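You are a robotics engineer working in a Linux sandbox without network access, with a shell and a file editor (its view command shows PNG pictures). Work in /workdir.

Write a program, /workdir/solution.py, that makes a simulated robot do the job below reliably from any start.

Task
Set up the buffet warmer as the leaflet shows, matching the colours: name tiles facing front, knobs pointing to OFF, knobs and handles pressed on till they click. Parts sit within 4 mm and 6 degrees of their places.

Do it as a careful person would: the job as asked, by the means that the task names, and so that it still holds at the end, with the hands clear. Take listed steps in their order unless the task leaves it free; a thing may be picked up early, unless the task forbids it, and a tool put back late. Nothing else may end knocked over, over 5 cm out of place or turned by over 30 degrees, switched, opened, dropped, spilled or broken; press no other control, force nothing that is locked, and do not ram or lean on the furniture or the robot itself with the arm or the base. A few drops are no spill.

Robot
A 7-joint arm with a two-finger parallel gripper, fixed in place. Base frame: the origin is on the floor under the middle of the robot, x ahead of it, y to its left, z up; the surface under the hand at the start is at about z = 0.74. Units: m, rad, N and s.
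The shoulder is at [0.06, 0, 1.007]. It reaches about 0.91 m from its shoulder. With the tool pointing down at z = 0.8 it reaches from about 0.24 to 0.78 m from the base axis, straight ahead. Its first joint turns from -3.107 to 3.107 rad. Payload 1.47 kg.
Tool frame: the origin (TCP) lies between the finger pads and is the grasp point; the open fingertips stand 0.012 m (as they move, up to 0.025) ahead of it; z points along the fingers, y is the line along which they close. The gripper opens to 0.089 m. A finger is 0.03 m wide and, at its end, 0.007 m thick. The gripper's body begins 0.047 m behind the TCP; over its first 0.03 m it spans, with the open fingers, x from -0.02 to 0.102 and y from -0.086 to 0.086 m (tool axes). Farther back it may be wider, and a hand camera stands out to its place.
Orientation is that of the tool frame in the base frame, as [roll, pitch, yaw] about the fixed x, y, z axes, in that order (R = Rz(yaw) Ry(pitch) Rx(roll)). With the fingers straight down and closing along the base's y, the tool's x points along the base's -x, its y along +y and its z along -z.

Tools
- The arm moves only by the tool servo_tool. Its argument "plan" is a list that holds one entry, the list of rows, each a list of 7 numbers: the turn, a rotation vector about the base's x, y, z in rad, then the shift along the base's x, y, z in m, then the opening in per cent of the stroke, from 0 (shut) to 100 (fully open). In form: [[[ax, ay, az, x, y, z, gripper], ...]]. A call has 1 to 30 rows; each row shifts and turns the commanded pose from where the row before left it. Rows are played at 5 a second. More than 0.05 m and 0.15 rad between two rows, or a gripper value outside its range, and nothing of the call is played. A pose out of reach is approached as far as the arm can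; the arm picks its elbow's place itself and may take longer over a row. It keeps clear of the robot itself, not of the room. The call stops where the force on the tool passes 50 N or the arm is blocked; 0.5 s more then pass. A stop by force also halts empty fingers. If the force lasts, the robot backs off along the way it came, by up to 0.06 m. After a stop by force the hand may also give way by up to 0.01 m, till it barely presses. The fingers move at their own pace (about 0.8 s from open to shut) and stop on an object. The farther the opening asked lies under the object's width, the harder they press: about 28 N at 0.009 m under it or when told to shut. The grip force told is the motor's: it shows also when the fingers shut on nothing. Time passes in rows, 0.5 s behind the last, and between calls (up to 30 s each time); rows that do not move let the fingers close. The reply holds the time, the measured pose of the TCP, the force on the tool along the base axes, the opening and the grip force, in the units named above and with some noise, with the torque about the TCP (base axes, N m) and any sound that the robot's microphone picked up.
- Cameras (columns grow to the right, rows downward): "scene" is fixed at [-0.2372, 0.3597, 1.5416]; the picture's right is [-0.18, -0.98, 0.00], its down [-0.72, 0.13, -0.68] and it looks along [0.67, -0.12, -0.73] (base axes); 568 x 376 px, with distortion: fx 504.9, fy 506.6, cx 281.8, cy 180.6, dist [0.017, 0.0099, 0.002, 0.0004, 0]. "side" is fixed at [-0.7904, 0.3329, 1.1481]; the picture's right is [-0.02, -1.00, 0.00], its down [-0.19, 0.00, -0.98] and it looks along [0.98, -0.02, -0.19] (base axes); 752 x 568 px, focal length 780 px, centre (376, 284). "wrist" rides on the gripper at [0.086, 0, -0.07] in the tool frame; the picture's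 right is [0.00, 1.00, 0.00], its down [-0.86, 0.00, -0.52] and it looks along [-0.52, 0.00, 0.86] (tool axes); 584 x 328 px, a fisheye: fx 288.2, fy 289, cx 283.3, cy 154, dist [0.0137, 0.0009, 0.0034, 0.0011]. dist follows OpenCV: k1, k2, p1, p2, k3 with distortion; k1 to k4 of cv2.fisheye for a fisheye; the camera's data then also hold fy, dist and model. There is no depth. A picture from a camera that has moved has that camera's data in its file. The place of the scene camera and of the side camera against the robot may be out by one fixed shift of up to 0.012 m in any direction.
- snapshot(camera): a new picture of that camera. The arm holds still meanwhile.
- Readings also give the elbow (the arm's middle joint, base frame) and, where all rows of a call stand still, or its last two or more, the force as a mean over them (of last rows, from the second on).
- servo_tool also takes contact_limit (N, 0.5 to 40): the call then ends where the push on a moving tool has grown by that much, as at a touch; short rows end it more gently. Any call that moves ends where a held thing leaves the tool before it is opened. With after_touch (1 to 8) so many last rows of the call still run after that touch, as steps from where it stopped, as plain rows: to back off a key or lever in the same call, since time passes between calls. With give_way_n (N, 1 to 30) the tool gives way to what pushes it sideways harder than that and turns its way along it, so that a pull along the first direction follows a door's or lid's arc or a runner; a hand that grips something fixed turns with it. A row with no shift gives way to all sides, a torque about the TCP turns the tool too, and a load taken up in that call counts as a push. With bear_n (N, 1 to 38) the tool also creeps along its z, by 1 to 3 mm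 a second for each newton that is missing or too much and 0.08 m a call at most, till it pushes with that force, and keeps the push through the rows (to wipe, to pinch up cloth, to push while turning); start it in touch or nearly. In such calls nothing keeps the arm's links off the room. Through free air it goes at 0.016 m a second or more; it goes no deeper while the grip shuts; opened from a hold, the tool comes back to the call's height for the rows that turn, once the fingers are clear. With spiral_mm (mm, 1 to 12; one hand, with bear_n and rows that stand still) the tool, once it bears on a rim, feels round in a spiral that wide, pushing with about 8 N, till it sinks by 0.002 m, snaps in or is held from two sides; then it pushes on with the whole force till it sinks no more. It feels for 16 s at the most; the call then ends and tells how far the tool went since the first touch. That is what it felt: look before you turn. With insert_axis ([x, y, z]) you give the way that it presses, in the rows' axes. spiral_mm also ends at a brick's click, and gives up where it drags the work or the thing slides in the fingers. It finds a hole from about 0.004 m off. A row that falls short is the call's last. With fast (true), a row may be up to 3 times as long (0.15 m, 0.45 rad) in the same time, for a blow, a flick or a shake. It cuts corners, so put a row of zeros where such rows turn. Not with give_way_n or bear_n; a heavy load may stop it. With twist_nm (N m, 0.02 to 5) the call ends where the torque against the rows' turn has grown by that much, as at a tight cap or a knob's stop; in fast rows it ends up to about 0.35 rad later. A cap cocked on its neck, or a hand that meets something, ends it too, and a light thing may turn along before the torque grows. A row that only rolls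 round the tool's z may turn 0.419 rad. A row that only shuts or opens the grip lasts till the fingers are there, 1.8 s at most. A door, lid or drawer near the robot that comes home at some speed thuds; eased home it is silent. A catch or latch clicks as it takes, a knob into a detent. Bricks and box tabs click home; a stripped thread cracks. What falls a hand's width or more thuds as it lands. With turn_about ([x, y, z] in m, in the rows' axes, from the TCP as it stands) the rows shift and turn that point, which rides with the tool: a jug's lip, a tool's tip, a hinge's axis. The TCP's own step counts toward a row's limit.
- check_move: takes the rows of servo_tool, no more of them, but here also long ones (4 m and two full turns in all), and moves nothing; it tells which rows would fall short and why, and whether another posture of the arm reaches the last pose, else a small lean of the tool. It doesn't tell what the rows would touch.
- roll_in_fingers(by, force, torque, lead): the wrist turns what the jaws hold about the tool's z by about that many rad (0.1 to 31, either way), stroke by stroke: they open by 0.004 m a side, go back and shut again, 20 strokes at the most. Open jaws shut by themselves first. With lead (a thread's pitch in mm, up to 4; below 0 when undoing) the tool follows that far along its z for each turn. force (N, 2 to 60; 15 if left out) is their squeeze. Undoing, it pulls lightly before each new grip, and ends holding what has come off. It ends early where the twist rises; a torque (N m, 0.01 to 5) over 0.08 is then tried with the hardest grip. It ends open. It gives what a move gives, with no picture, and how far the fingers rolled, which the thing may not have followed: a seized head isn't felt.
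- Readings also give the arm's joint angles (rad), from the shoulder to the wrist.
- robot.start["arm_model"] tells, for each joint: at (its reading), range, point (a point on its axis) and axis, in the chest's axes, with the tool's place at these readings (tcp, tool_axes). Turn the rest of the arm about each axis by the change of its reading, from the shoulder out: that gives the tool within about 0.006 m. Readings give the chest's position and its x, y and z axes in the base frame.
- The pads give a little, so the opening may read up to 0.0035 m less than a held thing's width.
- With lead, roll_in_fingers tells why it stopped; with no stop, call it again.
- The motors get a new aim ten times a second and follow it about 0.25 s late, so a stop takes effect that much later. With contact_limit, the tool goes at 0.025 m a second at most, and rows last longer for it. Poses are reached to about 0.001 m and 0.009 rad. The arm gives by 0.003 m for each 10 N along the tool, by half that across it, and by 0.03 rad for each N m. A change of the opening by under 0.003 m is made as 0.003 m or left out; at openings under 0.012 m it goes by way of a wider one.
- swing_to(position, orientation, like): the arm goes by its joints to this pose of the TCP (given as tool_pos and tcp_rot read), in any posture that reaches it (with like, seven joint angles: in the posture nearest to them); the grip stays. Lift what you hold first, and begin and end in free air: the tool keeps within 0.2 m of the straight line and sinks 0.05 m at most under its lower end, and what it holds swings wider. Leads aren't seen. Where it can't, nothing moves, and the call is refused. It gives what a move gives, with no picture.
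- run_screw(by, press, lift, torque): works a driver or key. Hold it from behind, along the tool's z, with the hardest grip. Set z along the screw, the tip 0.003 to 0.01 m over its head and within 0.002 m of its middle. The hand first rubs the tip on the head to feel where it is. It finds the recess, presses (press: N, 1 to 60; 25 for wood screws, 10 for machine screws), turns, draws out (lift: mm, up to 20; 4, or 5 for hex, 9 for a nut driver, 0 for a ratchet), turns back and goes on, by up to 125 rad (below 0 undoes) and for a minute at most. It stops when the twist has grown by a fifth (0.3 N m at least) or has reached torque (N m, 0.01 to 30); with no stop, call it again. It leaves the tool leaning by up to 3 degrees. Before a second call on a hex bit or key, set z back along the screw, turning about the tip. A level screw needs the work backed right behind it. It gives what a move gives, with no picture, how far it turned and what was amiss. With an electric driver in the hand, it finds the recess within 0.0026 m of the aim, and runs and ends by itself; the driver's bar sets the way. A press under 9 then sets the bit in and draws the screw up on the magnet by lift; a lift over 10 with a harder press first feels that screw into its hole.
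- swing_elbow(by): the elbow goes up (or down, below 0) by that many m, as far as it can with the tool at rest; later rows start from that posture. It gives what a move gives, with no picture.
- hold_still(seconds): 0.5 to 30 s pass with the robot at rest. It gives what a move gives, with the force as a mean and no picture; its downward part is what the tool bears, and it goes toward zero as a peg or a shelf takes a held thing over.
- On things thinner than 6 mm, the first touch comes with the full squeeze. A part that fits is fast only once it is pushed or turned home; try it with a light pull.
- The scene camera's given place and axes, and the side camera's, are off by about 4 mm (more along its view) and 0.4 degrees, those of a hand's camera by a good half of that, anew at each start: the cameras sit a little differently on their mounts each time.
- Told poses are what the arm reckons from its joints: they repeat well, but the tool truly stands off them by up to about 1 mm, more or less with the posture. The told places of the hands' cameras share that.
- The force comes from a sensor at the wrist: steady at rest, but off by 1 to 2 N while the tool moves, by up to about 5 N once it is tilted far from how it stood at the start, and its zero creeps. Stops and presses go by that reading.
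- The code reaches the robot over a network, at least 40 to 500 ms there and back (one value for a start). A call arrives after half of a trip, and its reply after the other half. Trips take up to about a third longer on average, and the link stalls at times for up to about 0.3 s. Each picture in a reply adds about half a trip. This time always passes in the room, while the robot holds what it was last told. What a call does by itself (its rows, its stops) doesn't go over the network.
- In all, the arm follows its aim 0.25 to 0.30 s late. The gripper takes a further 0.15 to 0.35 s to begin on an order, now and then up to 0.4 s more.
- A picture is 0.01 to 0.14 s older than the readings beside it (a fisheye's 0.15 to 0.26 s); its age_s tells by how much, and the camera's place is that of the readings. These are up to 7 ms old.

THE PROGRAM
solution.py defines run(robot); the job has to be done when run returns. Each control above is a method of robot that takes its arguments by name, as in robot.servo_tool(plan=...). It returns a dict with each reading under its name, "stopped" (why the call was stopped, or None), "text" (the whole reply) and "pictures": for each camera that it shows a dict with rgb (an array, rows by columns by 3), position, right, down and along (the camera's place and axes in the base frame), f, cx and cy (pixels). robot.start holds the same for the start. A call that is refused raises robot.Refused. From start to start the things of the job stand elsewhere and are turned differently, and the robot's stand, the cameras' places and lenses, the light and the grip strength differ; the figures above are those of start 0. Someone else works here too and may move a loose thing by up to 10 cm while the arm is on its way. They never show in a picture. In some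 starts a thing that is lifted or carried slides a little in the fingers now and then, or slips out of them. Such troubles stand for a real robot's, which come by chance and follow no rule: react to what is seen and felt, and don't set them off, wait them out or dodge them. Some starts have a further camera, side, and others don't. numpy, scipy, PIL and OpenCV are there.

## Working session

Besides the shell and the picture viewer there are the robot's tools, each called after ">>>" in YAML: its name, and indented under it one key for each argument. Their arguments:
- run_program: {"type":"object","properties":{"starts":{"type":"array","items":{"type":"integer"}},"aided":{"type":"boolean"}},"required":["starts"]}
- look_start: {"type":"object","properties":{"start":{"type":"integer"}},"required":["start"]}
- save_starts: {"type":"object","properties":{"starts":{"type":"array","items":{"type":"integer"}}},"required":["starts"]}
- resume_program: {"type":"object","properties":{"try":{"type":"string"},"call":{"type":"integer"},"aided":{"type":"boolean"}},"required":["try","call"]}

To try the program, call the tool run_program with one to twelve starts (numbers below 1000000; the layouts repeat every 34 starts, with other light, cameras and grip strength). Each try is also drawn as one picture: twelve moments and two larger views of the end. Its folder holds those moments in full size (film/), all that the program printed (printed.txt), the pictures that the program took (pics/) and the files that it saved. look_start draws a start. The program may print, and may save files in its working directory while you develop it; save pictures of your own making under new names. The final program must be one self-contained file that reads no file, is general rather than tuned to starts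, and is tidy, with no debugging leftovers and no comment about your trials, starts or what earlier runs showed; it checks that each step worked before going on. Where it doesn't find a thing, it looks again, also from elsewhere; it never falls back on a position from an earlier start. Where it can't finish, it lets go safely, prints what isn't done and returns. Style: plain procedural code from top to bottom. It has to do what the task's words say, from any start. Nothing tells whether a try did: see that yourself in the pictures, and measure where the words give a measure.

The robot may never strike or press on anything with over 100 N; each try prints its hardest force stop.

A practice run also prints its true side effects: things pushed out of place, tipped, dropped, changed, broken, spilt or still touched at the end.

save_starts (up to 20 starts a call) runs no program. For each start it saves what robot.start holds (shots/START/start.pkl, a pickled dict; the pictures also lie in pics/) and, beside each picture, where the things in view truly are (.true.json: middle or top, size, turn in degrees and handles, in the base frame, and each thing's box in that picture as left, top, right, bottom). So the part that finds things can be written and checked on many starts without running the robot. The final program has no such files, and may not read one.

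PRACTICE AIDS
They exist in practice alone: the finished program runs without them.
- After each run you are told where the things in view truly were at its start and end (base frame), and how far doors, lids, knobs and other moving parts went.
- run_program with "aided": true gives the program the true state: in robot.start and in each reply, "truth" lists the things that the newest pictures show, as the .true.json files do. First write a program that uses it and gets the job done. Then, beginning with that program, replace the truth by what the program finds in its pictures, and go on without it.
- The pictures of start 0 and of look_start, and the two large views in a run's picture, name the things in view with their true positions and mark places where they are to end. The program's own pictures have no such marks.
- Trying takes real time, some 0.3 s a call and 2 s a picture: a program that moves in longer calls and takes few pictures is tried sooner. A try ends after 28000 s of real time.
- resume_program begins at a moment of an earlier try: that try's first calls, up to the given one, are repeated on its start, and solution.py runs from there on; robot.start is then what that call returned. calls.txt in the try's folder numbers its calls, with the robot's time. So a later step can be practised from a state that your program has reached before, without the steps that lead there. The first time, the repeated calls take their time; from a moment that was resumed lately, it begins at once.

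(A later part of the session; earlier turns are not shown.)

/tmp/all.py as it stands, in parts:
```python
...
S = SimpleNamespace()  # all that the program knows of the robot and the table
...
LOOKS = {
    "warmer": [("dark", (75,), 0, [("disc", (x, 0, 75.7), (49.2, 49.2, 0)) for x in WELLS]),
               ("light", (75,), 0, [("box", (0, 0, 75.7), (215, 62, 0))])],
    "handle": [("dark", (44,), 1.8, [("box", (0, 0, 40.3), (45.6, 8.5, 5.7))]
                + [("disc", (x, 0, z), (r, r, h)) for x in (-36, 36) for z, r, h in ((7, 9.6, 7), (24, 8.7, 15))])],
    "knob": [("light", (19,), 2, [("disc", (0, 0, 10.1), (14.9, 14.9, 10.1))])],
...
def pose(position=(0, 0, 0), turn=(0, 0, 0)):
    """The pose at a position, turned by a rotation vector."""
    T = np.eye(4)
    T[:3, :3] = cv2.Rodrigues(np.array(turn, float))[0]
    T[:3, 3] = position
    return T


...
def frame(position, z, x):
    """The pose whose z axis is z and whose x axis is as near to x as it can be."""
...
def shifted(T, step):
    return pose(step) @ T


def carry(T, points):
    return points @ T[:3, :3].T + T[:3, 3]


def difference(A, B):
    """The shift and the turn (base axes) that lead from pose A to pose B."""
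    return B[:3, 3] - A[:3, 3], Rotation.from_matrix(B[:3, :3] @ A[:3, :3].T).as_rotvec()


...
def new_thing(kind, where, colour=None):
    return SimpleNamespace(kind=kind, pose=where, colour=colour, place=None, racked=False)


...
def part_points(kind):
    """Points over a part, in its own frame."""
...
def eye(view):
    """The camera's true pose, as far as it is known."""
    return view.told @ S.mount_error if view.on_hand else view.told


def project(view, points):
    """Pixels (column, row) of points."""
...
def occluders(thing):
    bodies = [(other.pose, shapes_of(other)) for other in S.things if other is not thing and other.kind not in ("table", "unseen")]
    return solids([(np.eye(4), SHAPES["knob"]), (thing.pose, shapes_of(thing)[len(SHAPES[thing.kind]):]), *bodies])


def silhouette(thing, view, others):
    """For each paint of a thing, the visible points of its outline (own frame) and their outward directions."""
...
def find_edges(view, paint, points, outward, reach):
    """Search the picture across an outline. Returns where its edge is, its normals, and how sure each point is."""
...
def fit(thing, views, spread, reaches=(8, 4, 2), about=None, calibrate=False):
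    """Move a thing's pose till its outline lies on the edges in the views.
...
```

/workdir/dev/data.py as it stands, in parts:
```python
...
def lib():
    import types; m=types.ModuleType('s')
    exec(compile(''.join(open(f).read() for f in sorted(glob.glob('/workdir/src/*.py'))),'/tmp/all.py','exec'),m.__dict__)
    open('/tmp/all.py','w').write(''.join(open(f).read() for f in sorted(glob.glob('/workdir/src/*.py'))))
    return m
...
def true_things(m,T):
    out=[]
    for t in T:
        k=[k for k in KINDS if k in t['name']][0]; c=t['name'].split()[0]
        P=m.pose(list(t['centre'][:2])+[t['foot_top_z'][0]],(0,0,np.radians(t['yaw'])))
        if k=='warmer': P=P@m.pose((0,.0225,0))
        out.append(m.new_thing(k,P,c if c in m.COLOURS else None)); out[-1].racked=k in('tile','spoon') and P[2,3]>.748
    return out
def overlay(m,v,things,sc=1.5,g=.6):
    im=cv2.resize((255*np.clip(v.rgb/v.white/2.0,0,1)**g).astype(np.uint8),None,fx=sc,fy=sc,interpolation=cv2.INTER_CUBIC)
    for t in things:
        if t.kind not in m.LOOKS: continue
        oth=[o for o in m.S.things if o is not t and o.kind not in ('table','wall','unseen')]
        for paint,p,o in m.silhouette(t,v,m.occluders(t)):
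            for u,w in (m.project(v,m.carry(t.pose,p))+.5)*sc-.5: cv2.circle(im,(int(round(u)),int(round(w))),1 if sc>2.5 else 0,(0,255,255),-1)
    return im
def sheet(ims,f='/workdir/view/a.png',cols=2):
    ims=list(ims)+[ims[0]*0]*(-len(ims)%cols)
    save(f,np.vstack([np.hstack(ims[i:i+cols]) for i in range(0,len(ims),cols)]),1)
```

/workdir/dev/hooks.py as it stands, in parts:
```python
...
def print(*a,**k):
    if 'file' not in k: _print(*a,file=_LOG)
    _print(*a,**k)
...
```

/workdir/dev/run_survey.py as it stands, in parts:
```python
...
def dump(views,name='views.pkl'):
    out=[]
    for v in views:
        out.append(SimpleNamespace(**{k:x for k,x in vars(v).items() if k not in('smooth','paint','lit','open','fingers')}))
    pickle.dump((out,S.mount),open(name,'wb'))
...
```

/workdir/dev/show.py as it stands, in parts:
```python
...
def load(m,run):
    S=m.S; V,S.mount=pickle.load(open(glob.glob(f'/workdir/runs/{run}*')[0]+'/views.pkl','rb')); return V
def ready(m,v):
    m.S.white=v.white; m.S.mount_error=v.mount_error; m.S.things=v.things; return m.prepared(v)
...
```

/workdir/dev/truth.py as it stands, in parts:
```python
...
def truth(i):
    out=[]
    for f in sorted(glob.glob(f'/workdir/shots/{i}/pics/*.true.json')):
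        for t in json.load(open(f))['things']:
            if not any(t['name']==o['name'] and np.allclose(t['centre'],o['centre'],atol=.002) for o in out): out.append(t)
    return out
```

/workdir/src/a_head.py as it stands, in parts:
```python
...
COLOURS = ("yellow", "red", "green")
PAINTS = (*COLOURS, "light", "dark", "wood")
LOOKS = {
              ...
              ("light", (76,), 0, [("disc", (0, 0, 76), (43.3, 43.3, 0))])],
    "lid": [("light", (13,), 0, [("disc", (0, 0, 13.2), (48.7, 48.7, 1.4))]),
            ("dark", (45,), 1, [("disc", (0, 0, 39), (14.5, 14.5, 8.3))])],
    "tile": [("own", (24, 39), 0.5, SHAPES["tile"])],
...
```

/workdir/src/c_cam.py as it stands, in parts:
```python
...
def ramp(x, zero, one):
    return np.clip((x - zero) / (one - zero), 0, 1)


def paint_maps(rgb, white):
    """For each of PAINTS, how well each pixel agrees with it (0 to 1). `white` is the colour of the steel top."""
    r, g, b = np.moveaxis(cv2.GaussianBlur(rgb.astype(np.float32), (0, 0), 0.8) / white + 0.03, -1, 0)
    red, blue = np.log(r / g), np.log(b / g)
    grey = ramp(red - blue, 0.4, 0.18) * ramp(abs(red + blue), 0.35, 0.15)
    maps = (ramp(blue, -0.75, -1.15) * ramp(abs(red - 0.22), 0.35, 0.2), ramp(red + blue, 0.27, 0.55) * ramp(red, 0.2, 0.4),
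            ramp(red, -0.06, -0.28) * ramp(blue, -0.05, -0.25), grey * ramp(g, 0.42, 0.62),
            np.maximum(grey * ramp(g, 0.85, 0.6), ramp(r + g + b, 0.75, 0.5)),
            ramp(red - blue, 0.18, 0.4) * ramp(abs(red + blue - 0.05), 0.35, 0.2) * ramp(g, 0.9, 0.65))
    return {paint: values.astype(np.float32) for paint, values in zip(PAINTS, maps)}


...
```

View /workdir/view/a.png

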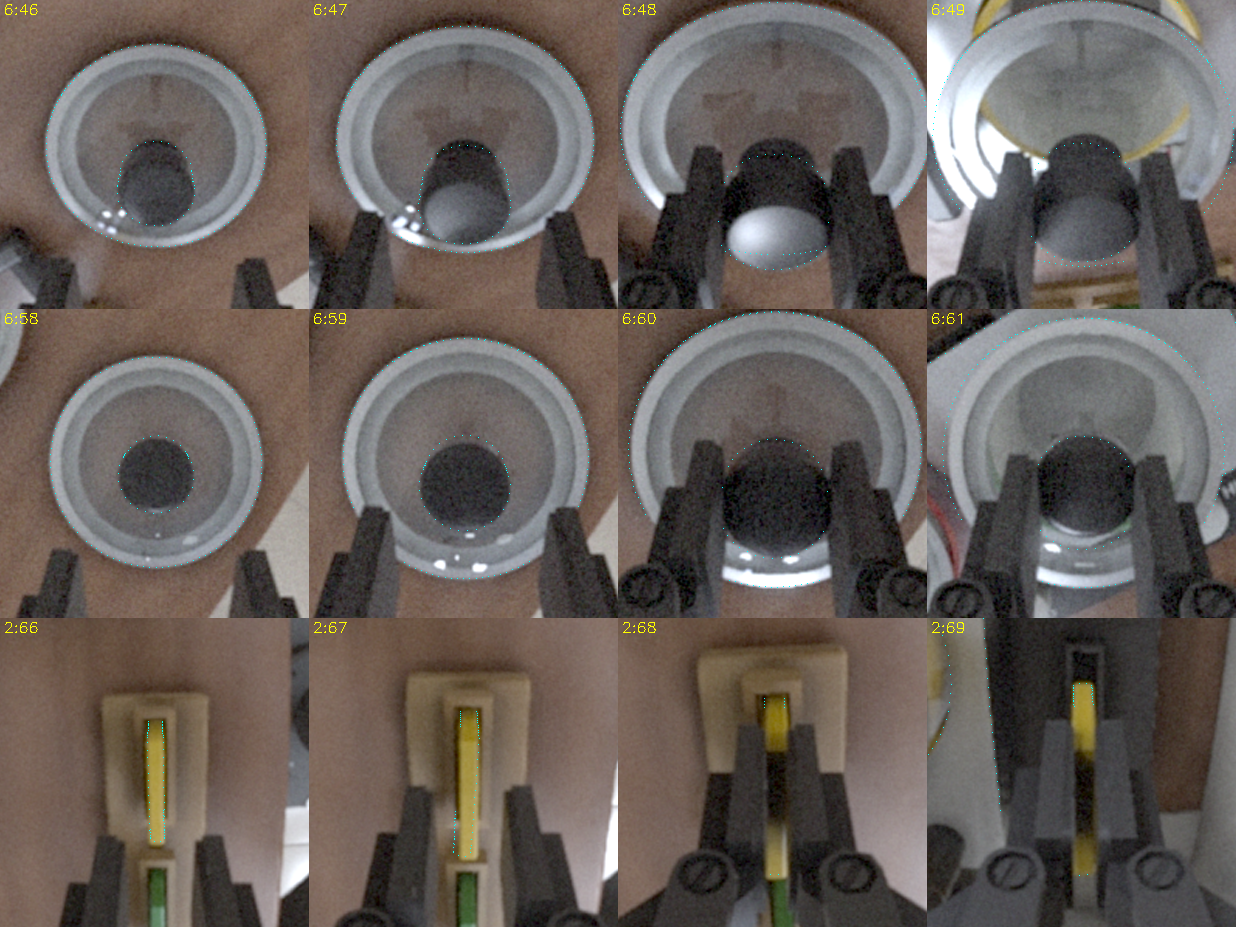

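>>> save_starts:
  starts: [41,47]

```text
shots/41: start.pkl, pics/000_scene.true.json, pics/000_wrist.true.json, pics/000_side.true.json
shots/47: start.pkl, pics/000_scene.true.json, pics/000_wrist.true.json, pics/000_side.true.json
```

```bash
cd /workdir; cat dev/truth.py dev/shape.py; grep -h -B2 "TRUE placed" runs/013_start{2,3,41}/log.txt | grep -E -A2 "fit (spoon|tile)" | grep -v NEWPOS | grep -v "^--" | cut -c1-140 | paste - - | sed 's/  */ /g'
```

```text
import json,glob,numpy as np
def truth(i):
    out=[]
    for f in sorted(glob.glob(f'/workdir/shots/{i}/pics/*.true.json')):
        for t in json.load(open(f))['things']:
            if not any(t['name']==o['name'] and np.allclose(t['centre'],o['centre'],atol=.002) for o in out): out.append(t)
    return out
from data import *
from show import load, ready
from scipy.spatial import cKDTree
from scipy.optimize import least_squares
import cam
m=lib(); S=m.S
def old_run(run,i):
    """views of an exploration run"""
    st=start(i); m.note(st); S.mount_error=np.eye(4); S.white=None; S.things=[]
    S.mount=np.linalg.inv(S.tool)@m.camera_pose(st['pictures']['wrist']); S.white=m.new_view(st['pictures']['wrist'],True).white; V=[]
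    for f in sorted(glob.glob(f'/workdir/runs/{run}/pics/*wrist.png'))[1:]:
        p=cam.load(f); S.tool=m.camera_pose(p)@np.linalg.inv(S.mount); V.append(m.new_view(p,True))
    TT=true_things(m,truth(i)); S.things=TT; w=[t for t in TT if t.kind=='warmer'][0]
    m.fit(w,V[:8],[.01,.01,.003,0,0,.05],(8,4,2,2),calibrate=True)
    for t in TT:
        if t is not w: t.pose[2,3]+=w.pose[2,3]-.74
    return V,TT,w
def shape_fit(kind,looks,x0,cases,rounds=(4,2,2),spread=[.003,.003,0,0,0,.05]):
    """cases: (thing, view) pairs, each with own x y yaw"""
    x=np.array(x0,float); spread=np.array(spread); fr=np.flatnonzero(spread)
    for reach in rounds:
        m.LOOKS[kind]=looks(x); obs=[]
        for t,V in cases:
            m.fit(t,V,spread,(reach,reach)); oth=m.occluders(t)
            for v in V:
                f=[m.find_edges(v,p,m.carry(t.pose,P),o@t.pose[:3,:3].T,reach) for p,P,o in m.silhouette(t,v,oth)]
                if f: px,n,su=[np.concatenate(a) for a in zip(*f)]; obs.append((t,v,oth,px[su>.25],n[su>.25]))
        def res(x,dp=None):
            m.LOOKS[kind]=looks(x); r=[]
            for t,v,oth,px,n in obs:
                P0=t.pose
                if dp is not None: t.pose=m.pose(P0[:3,3]+dp[:3],dp[3:])@m.pose(-P0[:3,3])@P0
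                Q=np.vstack([m.project(v,m.carry(t.pose,P)) for p,P,o in m.silhouette(t,v,oth)]); t.pose=P0
                k=cKDTree(Q).query(px)[1]; r.append(((Q[k]-px)*n).sum(1))
            return r
        r0=res(x); cat=np.concatenate; J=[(cat(res(x+.2*e))-cat(res(x-.2*e)))/.4 for e in np.eye(len(x))]; r=cat(r0)
        for k in fr:
            d=(cat(res(x,np.eye(6)[k]*spread[k]/30))-r)*30
            for t,V in cases: J.append(d*cat([np.full(len(a),o[0] is t) for a,o in zip(r0,obs)]))
        J=np.array(J).T; ok=abs(J[:,:len(x)]).max(1)<8; dx=np.zeros(J.shape[1])
        for _ in range(8):
            w=ok/(1+((r+J@dx)/.7)**2)**2; H=J.T@(w[:,None]*J)+np.eye(len(dx))*.5; dx=-np.linalg.solve(H,J.T@(w*r))
        x=x+dx[:len(x)]; print(kind,x,'med %.2f'%np.median(abs(r)),len(r))
    m.LOOKS[kind]=looks(x); print('   sd',np.sqrt(np.diag(np.linalg.inv(H)))[:len(x)]*.5)
    return x
def near(t,V,d=.27): return [v for v in V if np.linalg.norm(v.told[:3,3]-t.pose[:3,3])<d and v.open[tuple(np.clip(m.project(v,t.pose[:3,3])[::-1].astype(int),0,[327,583]))]]
if __name__=='__main__':
    V,TT,w=old_run('006_start19',19)
    A=m.new_area(w.pose@m.pose((.1,-.18,0)),(.2,.08),V[:9]); H=m.find_parts('handle',None,A,2); print([h.pose[:3,2] for h in H])
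    shape_fit('handle',lambda x:[('dark',(44,),x[0],[('box',(0,0,x[1]),(x[2],x[3],x[4]))]+[('disc',(s*x[5],0,7),(x[6],x[6],7)) for s in(-1,1)]+[('disc',(s*x[5],0,25),(x[7],x[7],15)) for s in(-1,1)])],[2,40.5,46,8.5,5.5,36,9.5,8.5],[(h,near(h,V)) for h in H],(3,2,2,2))
    shape_fit('knob',lambda x:[('light',(19,),x[0],[('disc',(0,0,x[1]/2),(x[2],x[2],x[1]/2))])],[1,20,15],[(t,near(t,V)) for t in TT if t.kind=='knob'],spread=[.003,.003,0,0,0,0])
    shape_fit('tile',lambda x:[('own',(19,),x[0],[('box',(0,0,x[1]/2),(x[2],x[3],x[1]/2))])],[.5,44,22,3],[(t,near(t,V)) for t in TT if t.kind=='tile'])
    shape_fit('spoon',lambda x:[('own',(19,),0,[('box',(0,0,42),(x[0],x[1],42)),('bowl',(0,x[2],x[3]),(x[4],x[5],x[6]))])],[6,3,0,104,17,3.5,24],[(t,near(t,V,.33)) for t in TT if t.kind=='spoon'],(6,4,3,2),[.004,.004,0,.03,.03,.05])
    for t in TT:
        if t.kind in('spoon','tile'): print(t.kind,np.degrees(m.difference(np.eye(4),t.pose)[1]),t.pose[:3,2]*100)
    shape_fit('lid',lambda x:[('light',(12,),0,[('disc',(0,0,x[0]),(x[1],x[1],x[2]))]),('dark',(45,),x[3],[('disc',(0,0,x[4]),(x[5],x[5],x[6]))])],[11,49.5,1.5,2,39,14.5,8],[(t,near(t,V,.3)) for t in TT if t.kind=='lid'],spread=[.003,.003,0,0,0,0])
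    ims=[overlay(m,V[k],[t for t in S.things if t.kind!='warmer'],1.4) for k in (7,8,15,16)]; sheet(ims)
 v70 fit tile 0.87 d [0.3 0.8 1.8] t [ 0.5 -0. -0.7] [-152. -94.9 33.3] r[ 0.5 -0. -0.7]	 TRUE placed-est [ 0.5 0.2 -0.7] yaw -0.2 tilt 0
 v75 fit tile 0.75 d [-0.1 0.3 1.3] t [-0.5 -0. -0.4] [-28.9 -94.9 32.5] r[-0.5 -0. -0.6]	 TRUE placed-est [ 2.3 0.6 -0.5] yaw -0.0 tilt 0
 v84 fit tile 0.65 d [-0.2 -0.1 0.3] t [-0.1 -0. 0.1] [ 95.7 -95.5 31.8] r[-0.1 -0. -0.2]	 TRUE placed-est [ 2. -0.7 -0.7] yaw -0.0 tilt 0
 v89 fit spoon 0.80 d [-1.1 -0.5 -2.6] t [0.3 0.4 0.1] [-126.9 72.4 41.2] r[0.3 0.4 0.2]	 TRUE placed-est [ 0.5 2.2 -5. ] yaw 0.7 tilt 0
 v94 fit spoon 0.88 d [ 0.4 -0. -3.5] t [ 0.6 -0. -0.3] [-0.3 72.9 40. ] r[ 0.6 -0. -0.3]	 TRUE placed-est [ 0.4 0.1 -4.7] yaw -0.3 tilt 0
 v99 fit spoon 0.76 d [ 0.1 -0.3 -3.3] t [ 0.6 -0.3 0.1] [126. 72.8 40.6] r[ 0.6 -0.3 0. ]	 TRUE placed-est [ 0.5 0.8 -5.1] yaw 0.8 tilt 0
 v74 fit tile 0.52 d [ 0.6 0.8 -0.1] t [ 0.2 0.1 -2.1] [-150.8 -94. 32.3] r[ 0.2 0.1 -2. ]	 TRUE placed-est [-0.3 0.4 -1.5] yaw 0.2 tilt 0
 v79 fit tile 0.92 d [-0.1 0.3 -0.4] t [-0. 0.1 0.2] [-26.5 -93.6 31.5] r[-0. 0.1 0.1]	 TRUE placed-est [-0. 0.2 -0.9] yaw 0.3 tilt 0
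 v84 fit tile 0.89 d [-0.4 0.3 -0.1] t [-0.2 0. -0.2] [ 97.6 -93.3 31.7] r[-0.2 0. -0.2]	 TRUE placed-est [-0. -0.4 -0.8] yaw -0.7 tilt 0
 v89 fit spoon 0.89 d [ 0.6 0.4 -4.6] t [ 0.2 -0.5 -1.7] [-124.4 74.9 39.4] r[ 0.2 -0.5 -1.7]	 TRUE placed-est [ 1.5 0.7 -5.1] yaw -3.7 tilt 0
 v94 fit spoon 0.94 d [-0.2 0.4 -3.8] t [0.3 0.2 1. ] [-1. 74.8 39.4] r[0.3 0.2 0.9]	 TRUE placed-est [ 1.1 1.4 -4.1] yaw 1.3 tilt 0
 v99 fit spoon 0.89 d [-0.7 -0.6 -3.2] t [ 0.5 0.5 -0.4] [124.3 74.5 40.1] r[ 0.5 0.5 -0.5]	 TRUE placed-est [ 1.9 -0.1 -4.4] yaw 0.3 tilt 0
 v84 fit tile 0.94 d [0.1 0.4 0.5] t [0.1 0. 0.3] [-152.1 -93.5 32.5] r[0.1 0. 0.3]	 TRUE placed-est [ 0.3 0. -0.4] yaw 0.2 tilt 0
 v89 fit tile 0.76 d [-0.3 -0.3 -0.1] t [-0.2 -0. 0.7] [-27.1 -95.4 32. ] r[-0.2 -0. 0.7]	 TRUE placed-est [ 1.5 0.2 -0.4] yaw 0.1 tilt 0
 v94 fit tile 0.89 d [-0.7 0.1 0.3] t [ 0.6 0.3 -0.1] [ 97.4 -95.1 32.7] r[ 0.6 0.3 -0.1]	 TRUE placed-est [ 0.3 -0.8 -0.7] yaw 0.2 tilt 0
 v99 fit spoon 0.37 d [-0.4 0.1 0.1] t [-0. 0.2 0.1] [-125.8 74.5 44.4] r[-0. 0.2 0. ]	 TRUE placed-est [ 0.7 0.4 -4.7] yaw 0.2 tilt 0
 v104 fit spoon 0.84 d [0.2 1.2 1. ] t [ 0.3 0.1 -0.3] [ 0.4 75.4 45.2] r[ 0.3 0.1 -0.3]	 TRUE placed-est [ 1. 0.2 -4.6] yaw 0.1 tilt 0
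 v109 fit spoon 0.82 d [-0.6 0.5 0.7] t [ 0. 0.2 -0. ] [124.7 74.7 44.7] r[ 0. 0.2 -0. ]	 TRUE placed-est [ 0.4 -0.2 -4.4] yaw 0.2 tilt 0
```

```bash
cd /workdir; cat > dev/ev.py <<'E'
# dataset of close-up views with true poses
from show import *
import copy
m=lib(); S=m.S
def dataset(run,fixz=True):
    i=int(run.split('start')[-1]); V=load(m,run); TT=true_things(m,truth(i)); W=[t for t in TT if t.kind=='warmer'][0]
    sv=[ready(m,v) for v in V[:11]]; S.things=[t for t in V[11].things]; w=copy.copy([t for t in S.things if t.kind=='warmer'][0]); S.things=[w]+[t for t in TT if t is not W]
    S.mount_error=V[11].mount_error; z0=w.pose[2,3]; m0=S.mount_error
    if fixz:
        w.pose=m.shifted(w.pose,(0,0,.74-z0)); s=m.fit(w,sv,(.005,.005,0,0,0,.02),(4,2,2,2),calibrate=True)
    M=S.mount_error; info='z0 %.1f'%(z0*1e3-740)+' werr %s'%((np.linalg.inv(W.pose)@w.pose)[:3,3]*1e3)+' mount %s -> %s'%(m0[:3,3]*1e3,M[:3,3]*1e3)
    cases=[]
    for k,v in enumerate(V):
        if k<11 or v.held or not v.fits: continue
        kind,col,P0,P=v.fits[0]
        if P0[2,3]>.76 or kind=='warmer': continue
        c=[t for t in TT if t.kind==kind and np.linalg.norm(t.pose[:3,3]-P0[:3,3])<.008]
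        if kind=='handle': c=[m.new_thing(kind,m.shifted(P0,(0,0,.74-z0)))]
        if c:
            v.mount_error=M; me=min([t for t in v.things if t.kind==kind],key=lambda t:np.linalg.norm(t.pose[:3,3]-P0[:3,3]))
            v.things=[t for t in v.things if t is not me]; cases.append((run.split('start')[-1],k,c[0],v))
    return info,cases,(sv,w,TT,M)
if __name__=='__main__':
    ALL=[]
    for run in sys.argv[1:]:
        info,cases,_=dataset(run); print(run,info); ALL+=cases
    for c in ALL: [delattr(c[3],a) for a in('smooth','paint','lit','open','fingers') if hasattr(c[3],a)]
    pickle.dump(ALL,open('/tmp/cases.pkl','wb'))
    for kind in('knob','crock','lid','tile','spoon'):
        E=[]
        for r,k,t,v in ALL:
            if t.kind!=kind: continue
            ready(m,v); p=copy.copy(t); s=m.fit(p,[v],(0.005, 0.005, 0.0003, 0, 0, .1*(kind in('tile','spoon'))), (12, 6, 3, 2)); F=m.frame((0,0,0),m.UP,v.tool[:3,0]); d,a=m.difference(t.pose,p.pose)
            E.append(np.r_[d@F[:3,:3]*1e3,np.degrees(a[2]),s]); [delattr(v,a) for a in('smooth','paint','lit','open','fingers')]
        E=np.array(E); print(kind,len(E),'mean',E.mean(0),'sd',E.std(0),'max',abs(E).max(0),'min s %.2f'%E[:,4].min())
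E
python dev/ev.py 013_start{2,3,6,27,41,47}
```

```text
013_start2 z0 1.3 werr [-0.62  0.36  0.  ] mount [-0.51  3.05  2.46] -> [-0.6   2.95  3.69]
013_start3 z0 1.0 werr [-0.84 -0.47  0.  ] mount [ 3.31 -1.49  0.29] -> [ 3.32 -1.68  1.27]
013_start6 z0 1.5 werr [ 0.03 -0.02  0.  ] mount [ 0.51 -0.82  0.76] -> [ 0.54 -0.67  2.33]
013_start27 z0 2.3 werr [-0.25 -0.63  0.  ] mount [ 1.42  0.69 -1.63] -> [1.33 0.32 0.63]
013_start41 z0 0.4 werr [-0.38  0.05  0.  ] mount [-0.06  1.15 -0.64] -> [-0.07  1.18 -0.26]
013_start47 z0 -0.4 werr [-0.61  0.28  0.  ] mount [ 1.55 -0.91  0.3 ] -> [ 1.56 -0.78 -0.07]
knob 30 mean [-0.57 -0.17 -0.    0.    0.44] sd [0.79 0.41 0.02 0.   0.19] max [1.83 0.84 0.05 0.   0.89] min s 0.21
crock 23 mean [ 0.08 -0.5   0.32  0.    0.59] sd [0.45 0.83 0.21 0.   0.2 ] max [1.   2.16 0.79 0.   0.81] min s 0.01
lid 20 mean [ 1.22 -0.13  0.14  0.    0.76] sd [0.49 0.62 0.19 0.   0.06] max [2.24 1.06 0.44 0.   0.85] min s 0.61
tile 17 mean [-0.51 -0.52  0.01  0.29  0.67] sd [0.81 1.38 0.01 1.89 0.31] max [1.45 5.33 0.02 5.62 0.95] min s 0.00
spoon 18 mean [ 0.16 -0.21  0.04 -0.01  0.74] sd [0.69 0.83 0.05 0.83 0.16] max [1.48 1.79 0.16 2.23 0.95] min s 0.41
```

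```bash
cd /workdir; cat > dev/t20.py <<'E'
from ev import *
from scipy.spatial import cKDTree
ALL=pickle.load(open('/tmp/cases.pkl','rb'))
def shape_fit(kind,looks,x0,rounds=(4,3,2,2),spread=[.0004,.0004,0,0,0,0],n=99,sd=3):
    x=np.array(x0,float); spread=np.array(spread); fr=np.flatnonzero(spread)
    C=[(copy.copy(t),t.pose,v) for r,k,t,v in ALL if t.kind==kind][:n]
    for t,P,v in C: ready(m,v)
    def use(v): S.mount_error=v.mount_error; S.things=v.things
    for reach in rounds:
        m.LOOKS[kind]=looks(x); H=np.eye(len(x))/sd**2; g=(x-x0)/sd**2; R=[]
        for t,P,v in C:
            use(v); t.pose=P
            if spread[0]>.001: m.fit(t,[v],spread,(8,reach,reach))
            oth=m.occluders(t); m.LOOKS[kind]=looks(x)
            f=[m.find_edges(v,p,m.carry(t.pose,Q),o@t.pose[:3,:3].T,reach+1) for p,Q,o in m.silhouette(t,v,oth)]
            if not f: continue
            px,nn,su=[np.concatenate(a) for a in zip(*f)]; px,nn=px[su>.25],nn[su>.25]
            if len(px)<10: continue
            def res(x,dp=np.zeros(6)):
                m.LOOKS[kind]=looks(x); P0=t.pose; t.pose=m.pose(P0[:3,3]+dp[:3],dp[3:])@m.pose(-P0[:3,3])@P0
                Q=np.vstack([m.project(v,m.carry(t.pose,Q)) for p,Q,o in m.silhouette(t,v,oth)]); t.pose=P0
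                return ((Q[cKDTree(Q).query(px)[1]]-px)*nn).sum(1)
            r=res(x); J=np.array([(res(x+.2*e)-res(x-.2*e))/.4 for e in np.eye(len(x))]).T; K=np.array([(res(x,np.eye(6)[k]*spread[k]/5)-r)*5 for k in fr]).T
            ok=abs(J).max(1)<8; y=np.zeros(len(fr))
            for _ in range(5):
                w=ok/(1+((r+K@y)/1.)**2)**2*20/len(r); A=np.linalg.inv(K.T@(w[:,None]*K)+np.eye(len(fr))); y=-A@(K.T@(w*r))
            W=np.diag(w)-(w[:,None]*K)@A@(K.T*w); H+=J.T@W@J; g+=J.T@W@r; R+=list(abs(r+K@y))
        x=x-np.linalg.solve(H,g); print(kind,x,'med %.2f'%np.median(R))
    print('  sd',np.sqrt(np.diag(np.linalg.inv(H)))); m.LOOKS[kind]=looks(x)
    return C,use
if __name__=='__main__':
    C,use=shape_fit('lid',lambda x:[('light',(12,),0,[('disc',(0,0,x[0]),(x[1],x[1],x[2]))]),('dark',(45,),x[3],[('disc',(0,0,x[4]),(x[5],x[5],x[6])),('disc',(0,0,x[7]+10),(x[8],x[8],10))])],[13.2,48.7,1.4,1,39,14.5,8.3,14,10])
    ims=[]
    for t,P,v in C[1:20:3][:6]:
        use(v); t.pose=P; m.fit(t,[v],(.001,.001,0,0,0,0),(3,2)); print((t.pose-P)[:3,3]*1e3); c=m.project(v,t.pose[:3,3]+[0,0,.015]); o=(np.clip(c-90,0,[404,148])*2.4).astype(int); ims.append(overlay(m,v,[t],2.4)[o[1]:o[1]+430,o[0]:o[0]+430])
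    sheet(ims,cols=3)
E
python dev/t20.py
```

```text
lid [11.94 49.23  1.06  0.99 38.59 14.5   8.22 14.03 10.05] med 0.70
lid [11.55 49.45  0.79  0.98 38.43 14.46  8.28 14.98 10.32] med 0.35
lid [11.5  49.52  0.66  0.92 38.53 14.42  8.17 15.49 10.4 ] med 0.28
lid [11.48 49.57  0.58  0.87 38.53 14.38  8.17 16.07 10.54] med 0.25
  sd [0.22 0.07 0.16 0.41 0.38 0.11 0.47 1.21 0.45]
[-0.1  -0.95  0.  ]
[-0.13 -0.74  0.  ]
[0.06 0.68 0.  ]
[-0.36  0.4   0.  ]
[ 0.83 -0.64  0.  ]
[-0.04  0.39  0.  ]
```

View /workdir/view/a.png

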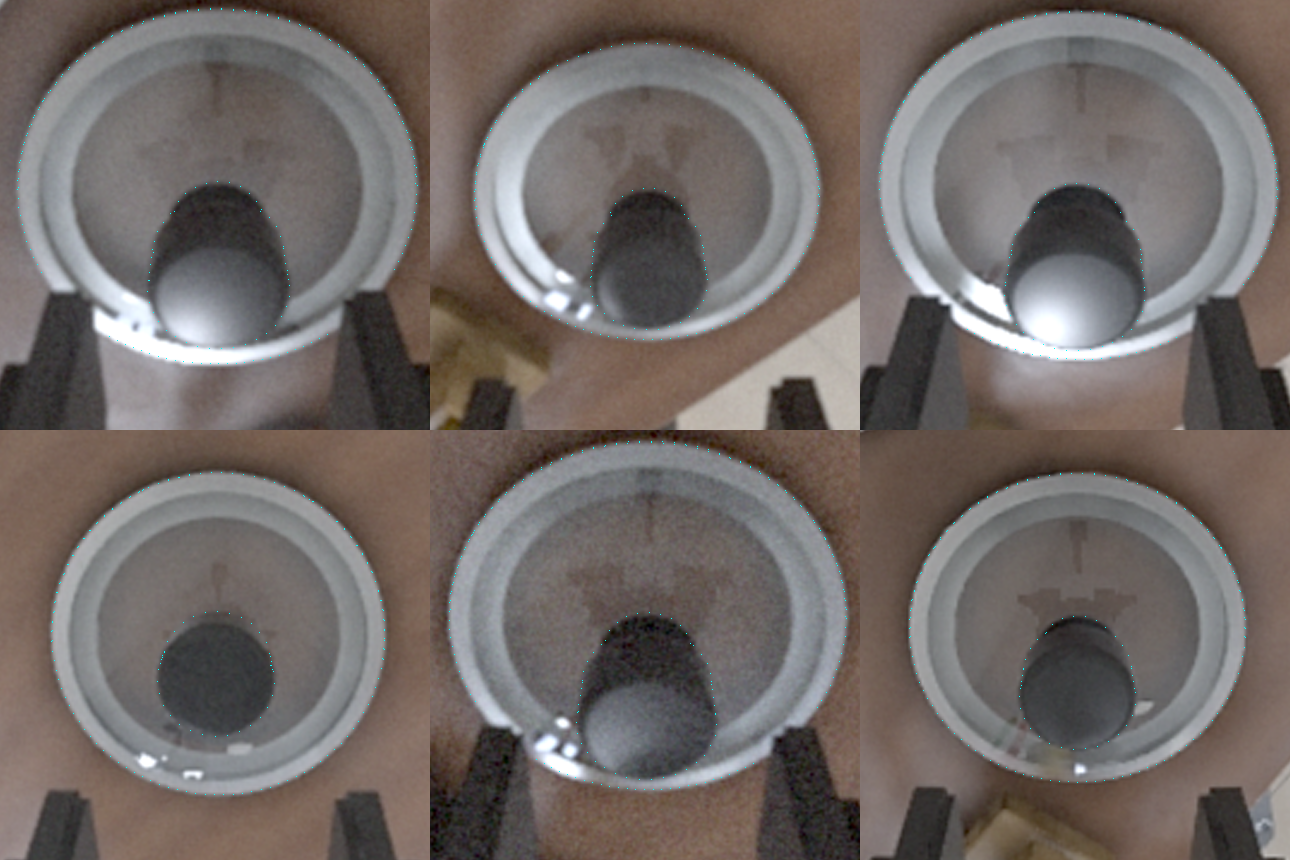

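```bash
cd /workdir; python - <<'E'
p='src/a_head.py'; s=open(p).read()
s=s.replace('''    "lid": [("light", (13,), 0, [("disc", (0, 0, 13.2), (48.7, 48.7, 1.4))]),
            ("dark", (45,), 1, [("disc", (0, 0, 39), (14.5, 14.5, 8.3))])],''','''    "lid": [("light", (12,), 0, [("disc", (0, 0, 11.5), (49.5, 49.5, 0.6))]),
            ("dark", (45,), 1, [("disc", (0, 0, 38.6), (14.4, 14.4, 8.2)), ("disc", (0, 0, 26), (10.6, 10.6, 9))])],''')
s=s.replace('"light", "dark", "wood")','"light", "dark", "grey", "wood")')
open(p,'w').write(s)
p='src/c_cam.py'; s=open(p).read()
s=s.replace('''ramp(r + g + b, 0.75, 0.5)),
''','''ramp(r + g + b, 0.75, 0.5)), grey,
''')
open(p,'w').write(s)
E
cat > dev/t21.py <<'E'
from t20 import *
ims=[]
def pics(C,use,kind,idx,z,sp):
    for t,P,v in [C[i] for i in idx]:
        use(v); t.pose=P; m.fit(t,[v],sp,(5,3,2)); c=m.project(v,m.carry(t.pose,m.part_points(kind)).mean(0)); sc=310/z; o=(np.clip(c-z/2,0,[584-z,328-z])*sc).astype(int); ims.append(overlay(m,v,[t],sc)[o[1]:o[1]+308,o[0]:o[0]+308])
sp=(.001,.001,0,0,0,0)
C,use=shape_fit('knob',lambda x:[('light',(19,),0,[('disc',(0,0,x[3]),(x[4],x[4],0))]),('grey',(),x[0],[('disc',(0,0,x[1]/2),(x[2],x[2],x[1]/2))])],[2,20,15,20,14],sd=1)
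pics(C,use,'knob',(1,7,13,25),90,sp)
C,use=shape_fit('crock',lambda x:[('own',(76,),0,[('disc',(0,0,x[0]),(x[1],x[1],0))]),('light',(76,),0,[('disc',(0,0,x[2]),(x[3],x[3],0))])],[76,48,76,43.3],sd=1)
pics(C,use,'crock',(1,3,7,11),260,sp)
C,use=shape_fit('handle',lambda x:[('dark',(44,),x[0],[('box',(0,0,x[1]),(x[2],x[3],x[4]))]+[('disc',(s*x[5],0,7),(x[6],x[6],7)) for s in(-1,1)]+[('disc',(s*x[5],0,24),(x[7],x[7],15)) for s in(-1,1)])],[1.8,40.3,45.6,8.5,5.7,36,9.6,8.7],sd=1,spread=[.003,.003,0,0,0,.03])
pics(C,use,'handle',(1,3,5,9),220,(.003,.003,0,0,0,.03))
sheet(ims,cols=4)
shape_fit('tile',lambda x:[('own',(19,),x[0],[('box',(0,0,x[1]/2),(x[2],x[3],x[1]/2))])],[.5,44,22,3],sd=1,spread=[.0004,.0004,0,0,0,.01])
shape_fit('spoon',lambda x:[('own',(19,),0,[('box',(0,0,42),(x[0],x[1],42)),('bowl',(0,x[2],x[3]),(x[4],x[5],x[6]))])],[5.5,2.6,-2.3,104.2,17,2.7,23.8],sd=1,spread=[.0004,.0004,0,0,0,.01])
E
python dev/t21.py | awk 'NR%5==4 || NR%5==0'
```

```text
knob [ 2.01 20.3  14.99 20.56 13.91] med 0.46
  sd [0.09 0.11 0.05 0.08 0.05]
crock [76.44 48.05 76.57 43.51] med 0.30
  sd [0.17 0.07 0.14 0.06]
handle [ 1.93 40.33 45.6   8.5   6.05 36.28  9.55  8.89] med 0.44
  sd [0.14 0.28 0.19 0.05 0.26 0.22 0.11 0.11]
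tile [ 0.79 44.12 22.57  3.02] med 0.42
  sd [0.31 0.37 0.28 0.05]
spoon [  5.91   1.83  -2.99 104.21  17.02   2.01  24.06] med 0.40
  sd [0.08 0.3  0.13 0.19 0.1  0.4  0.18]
```

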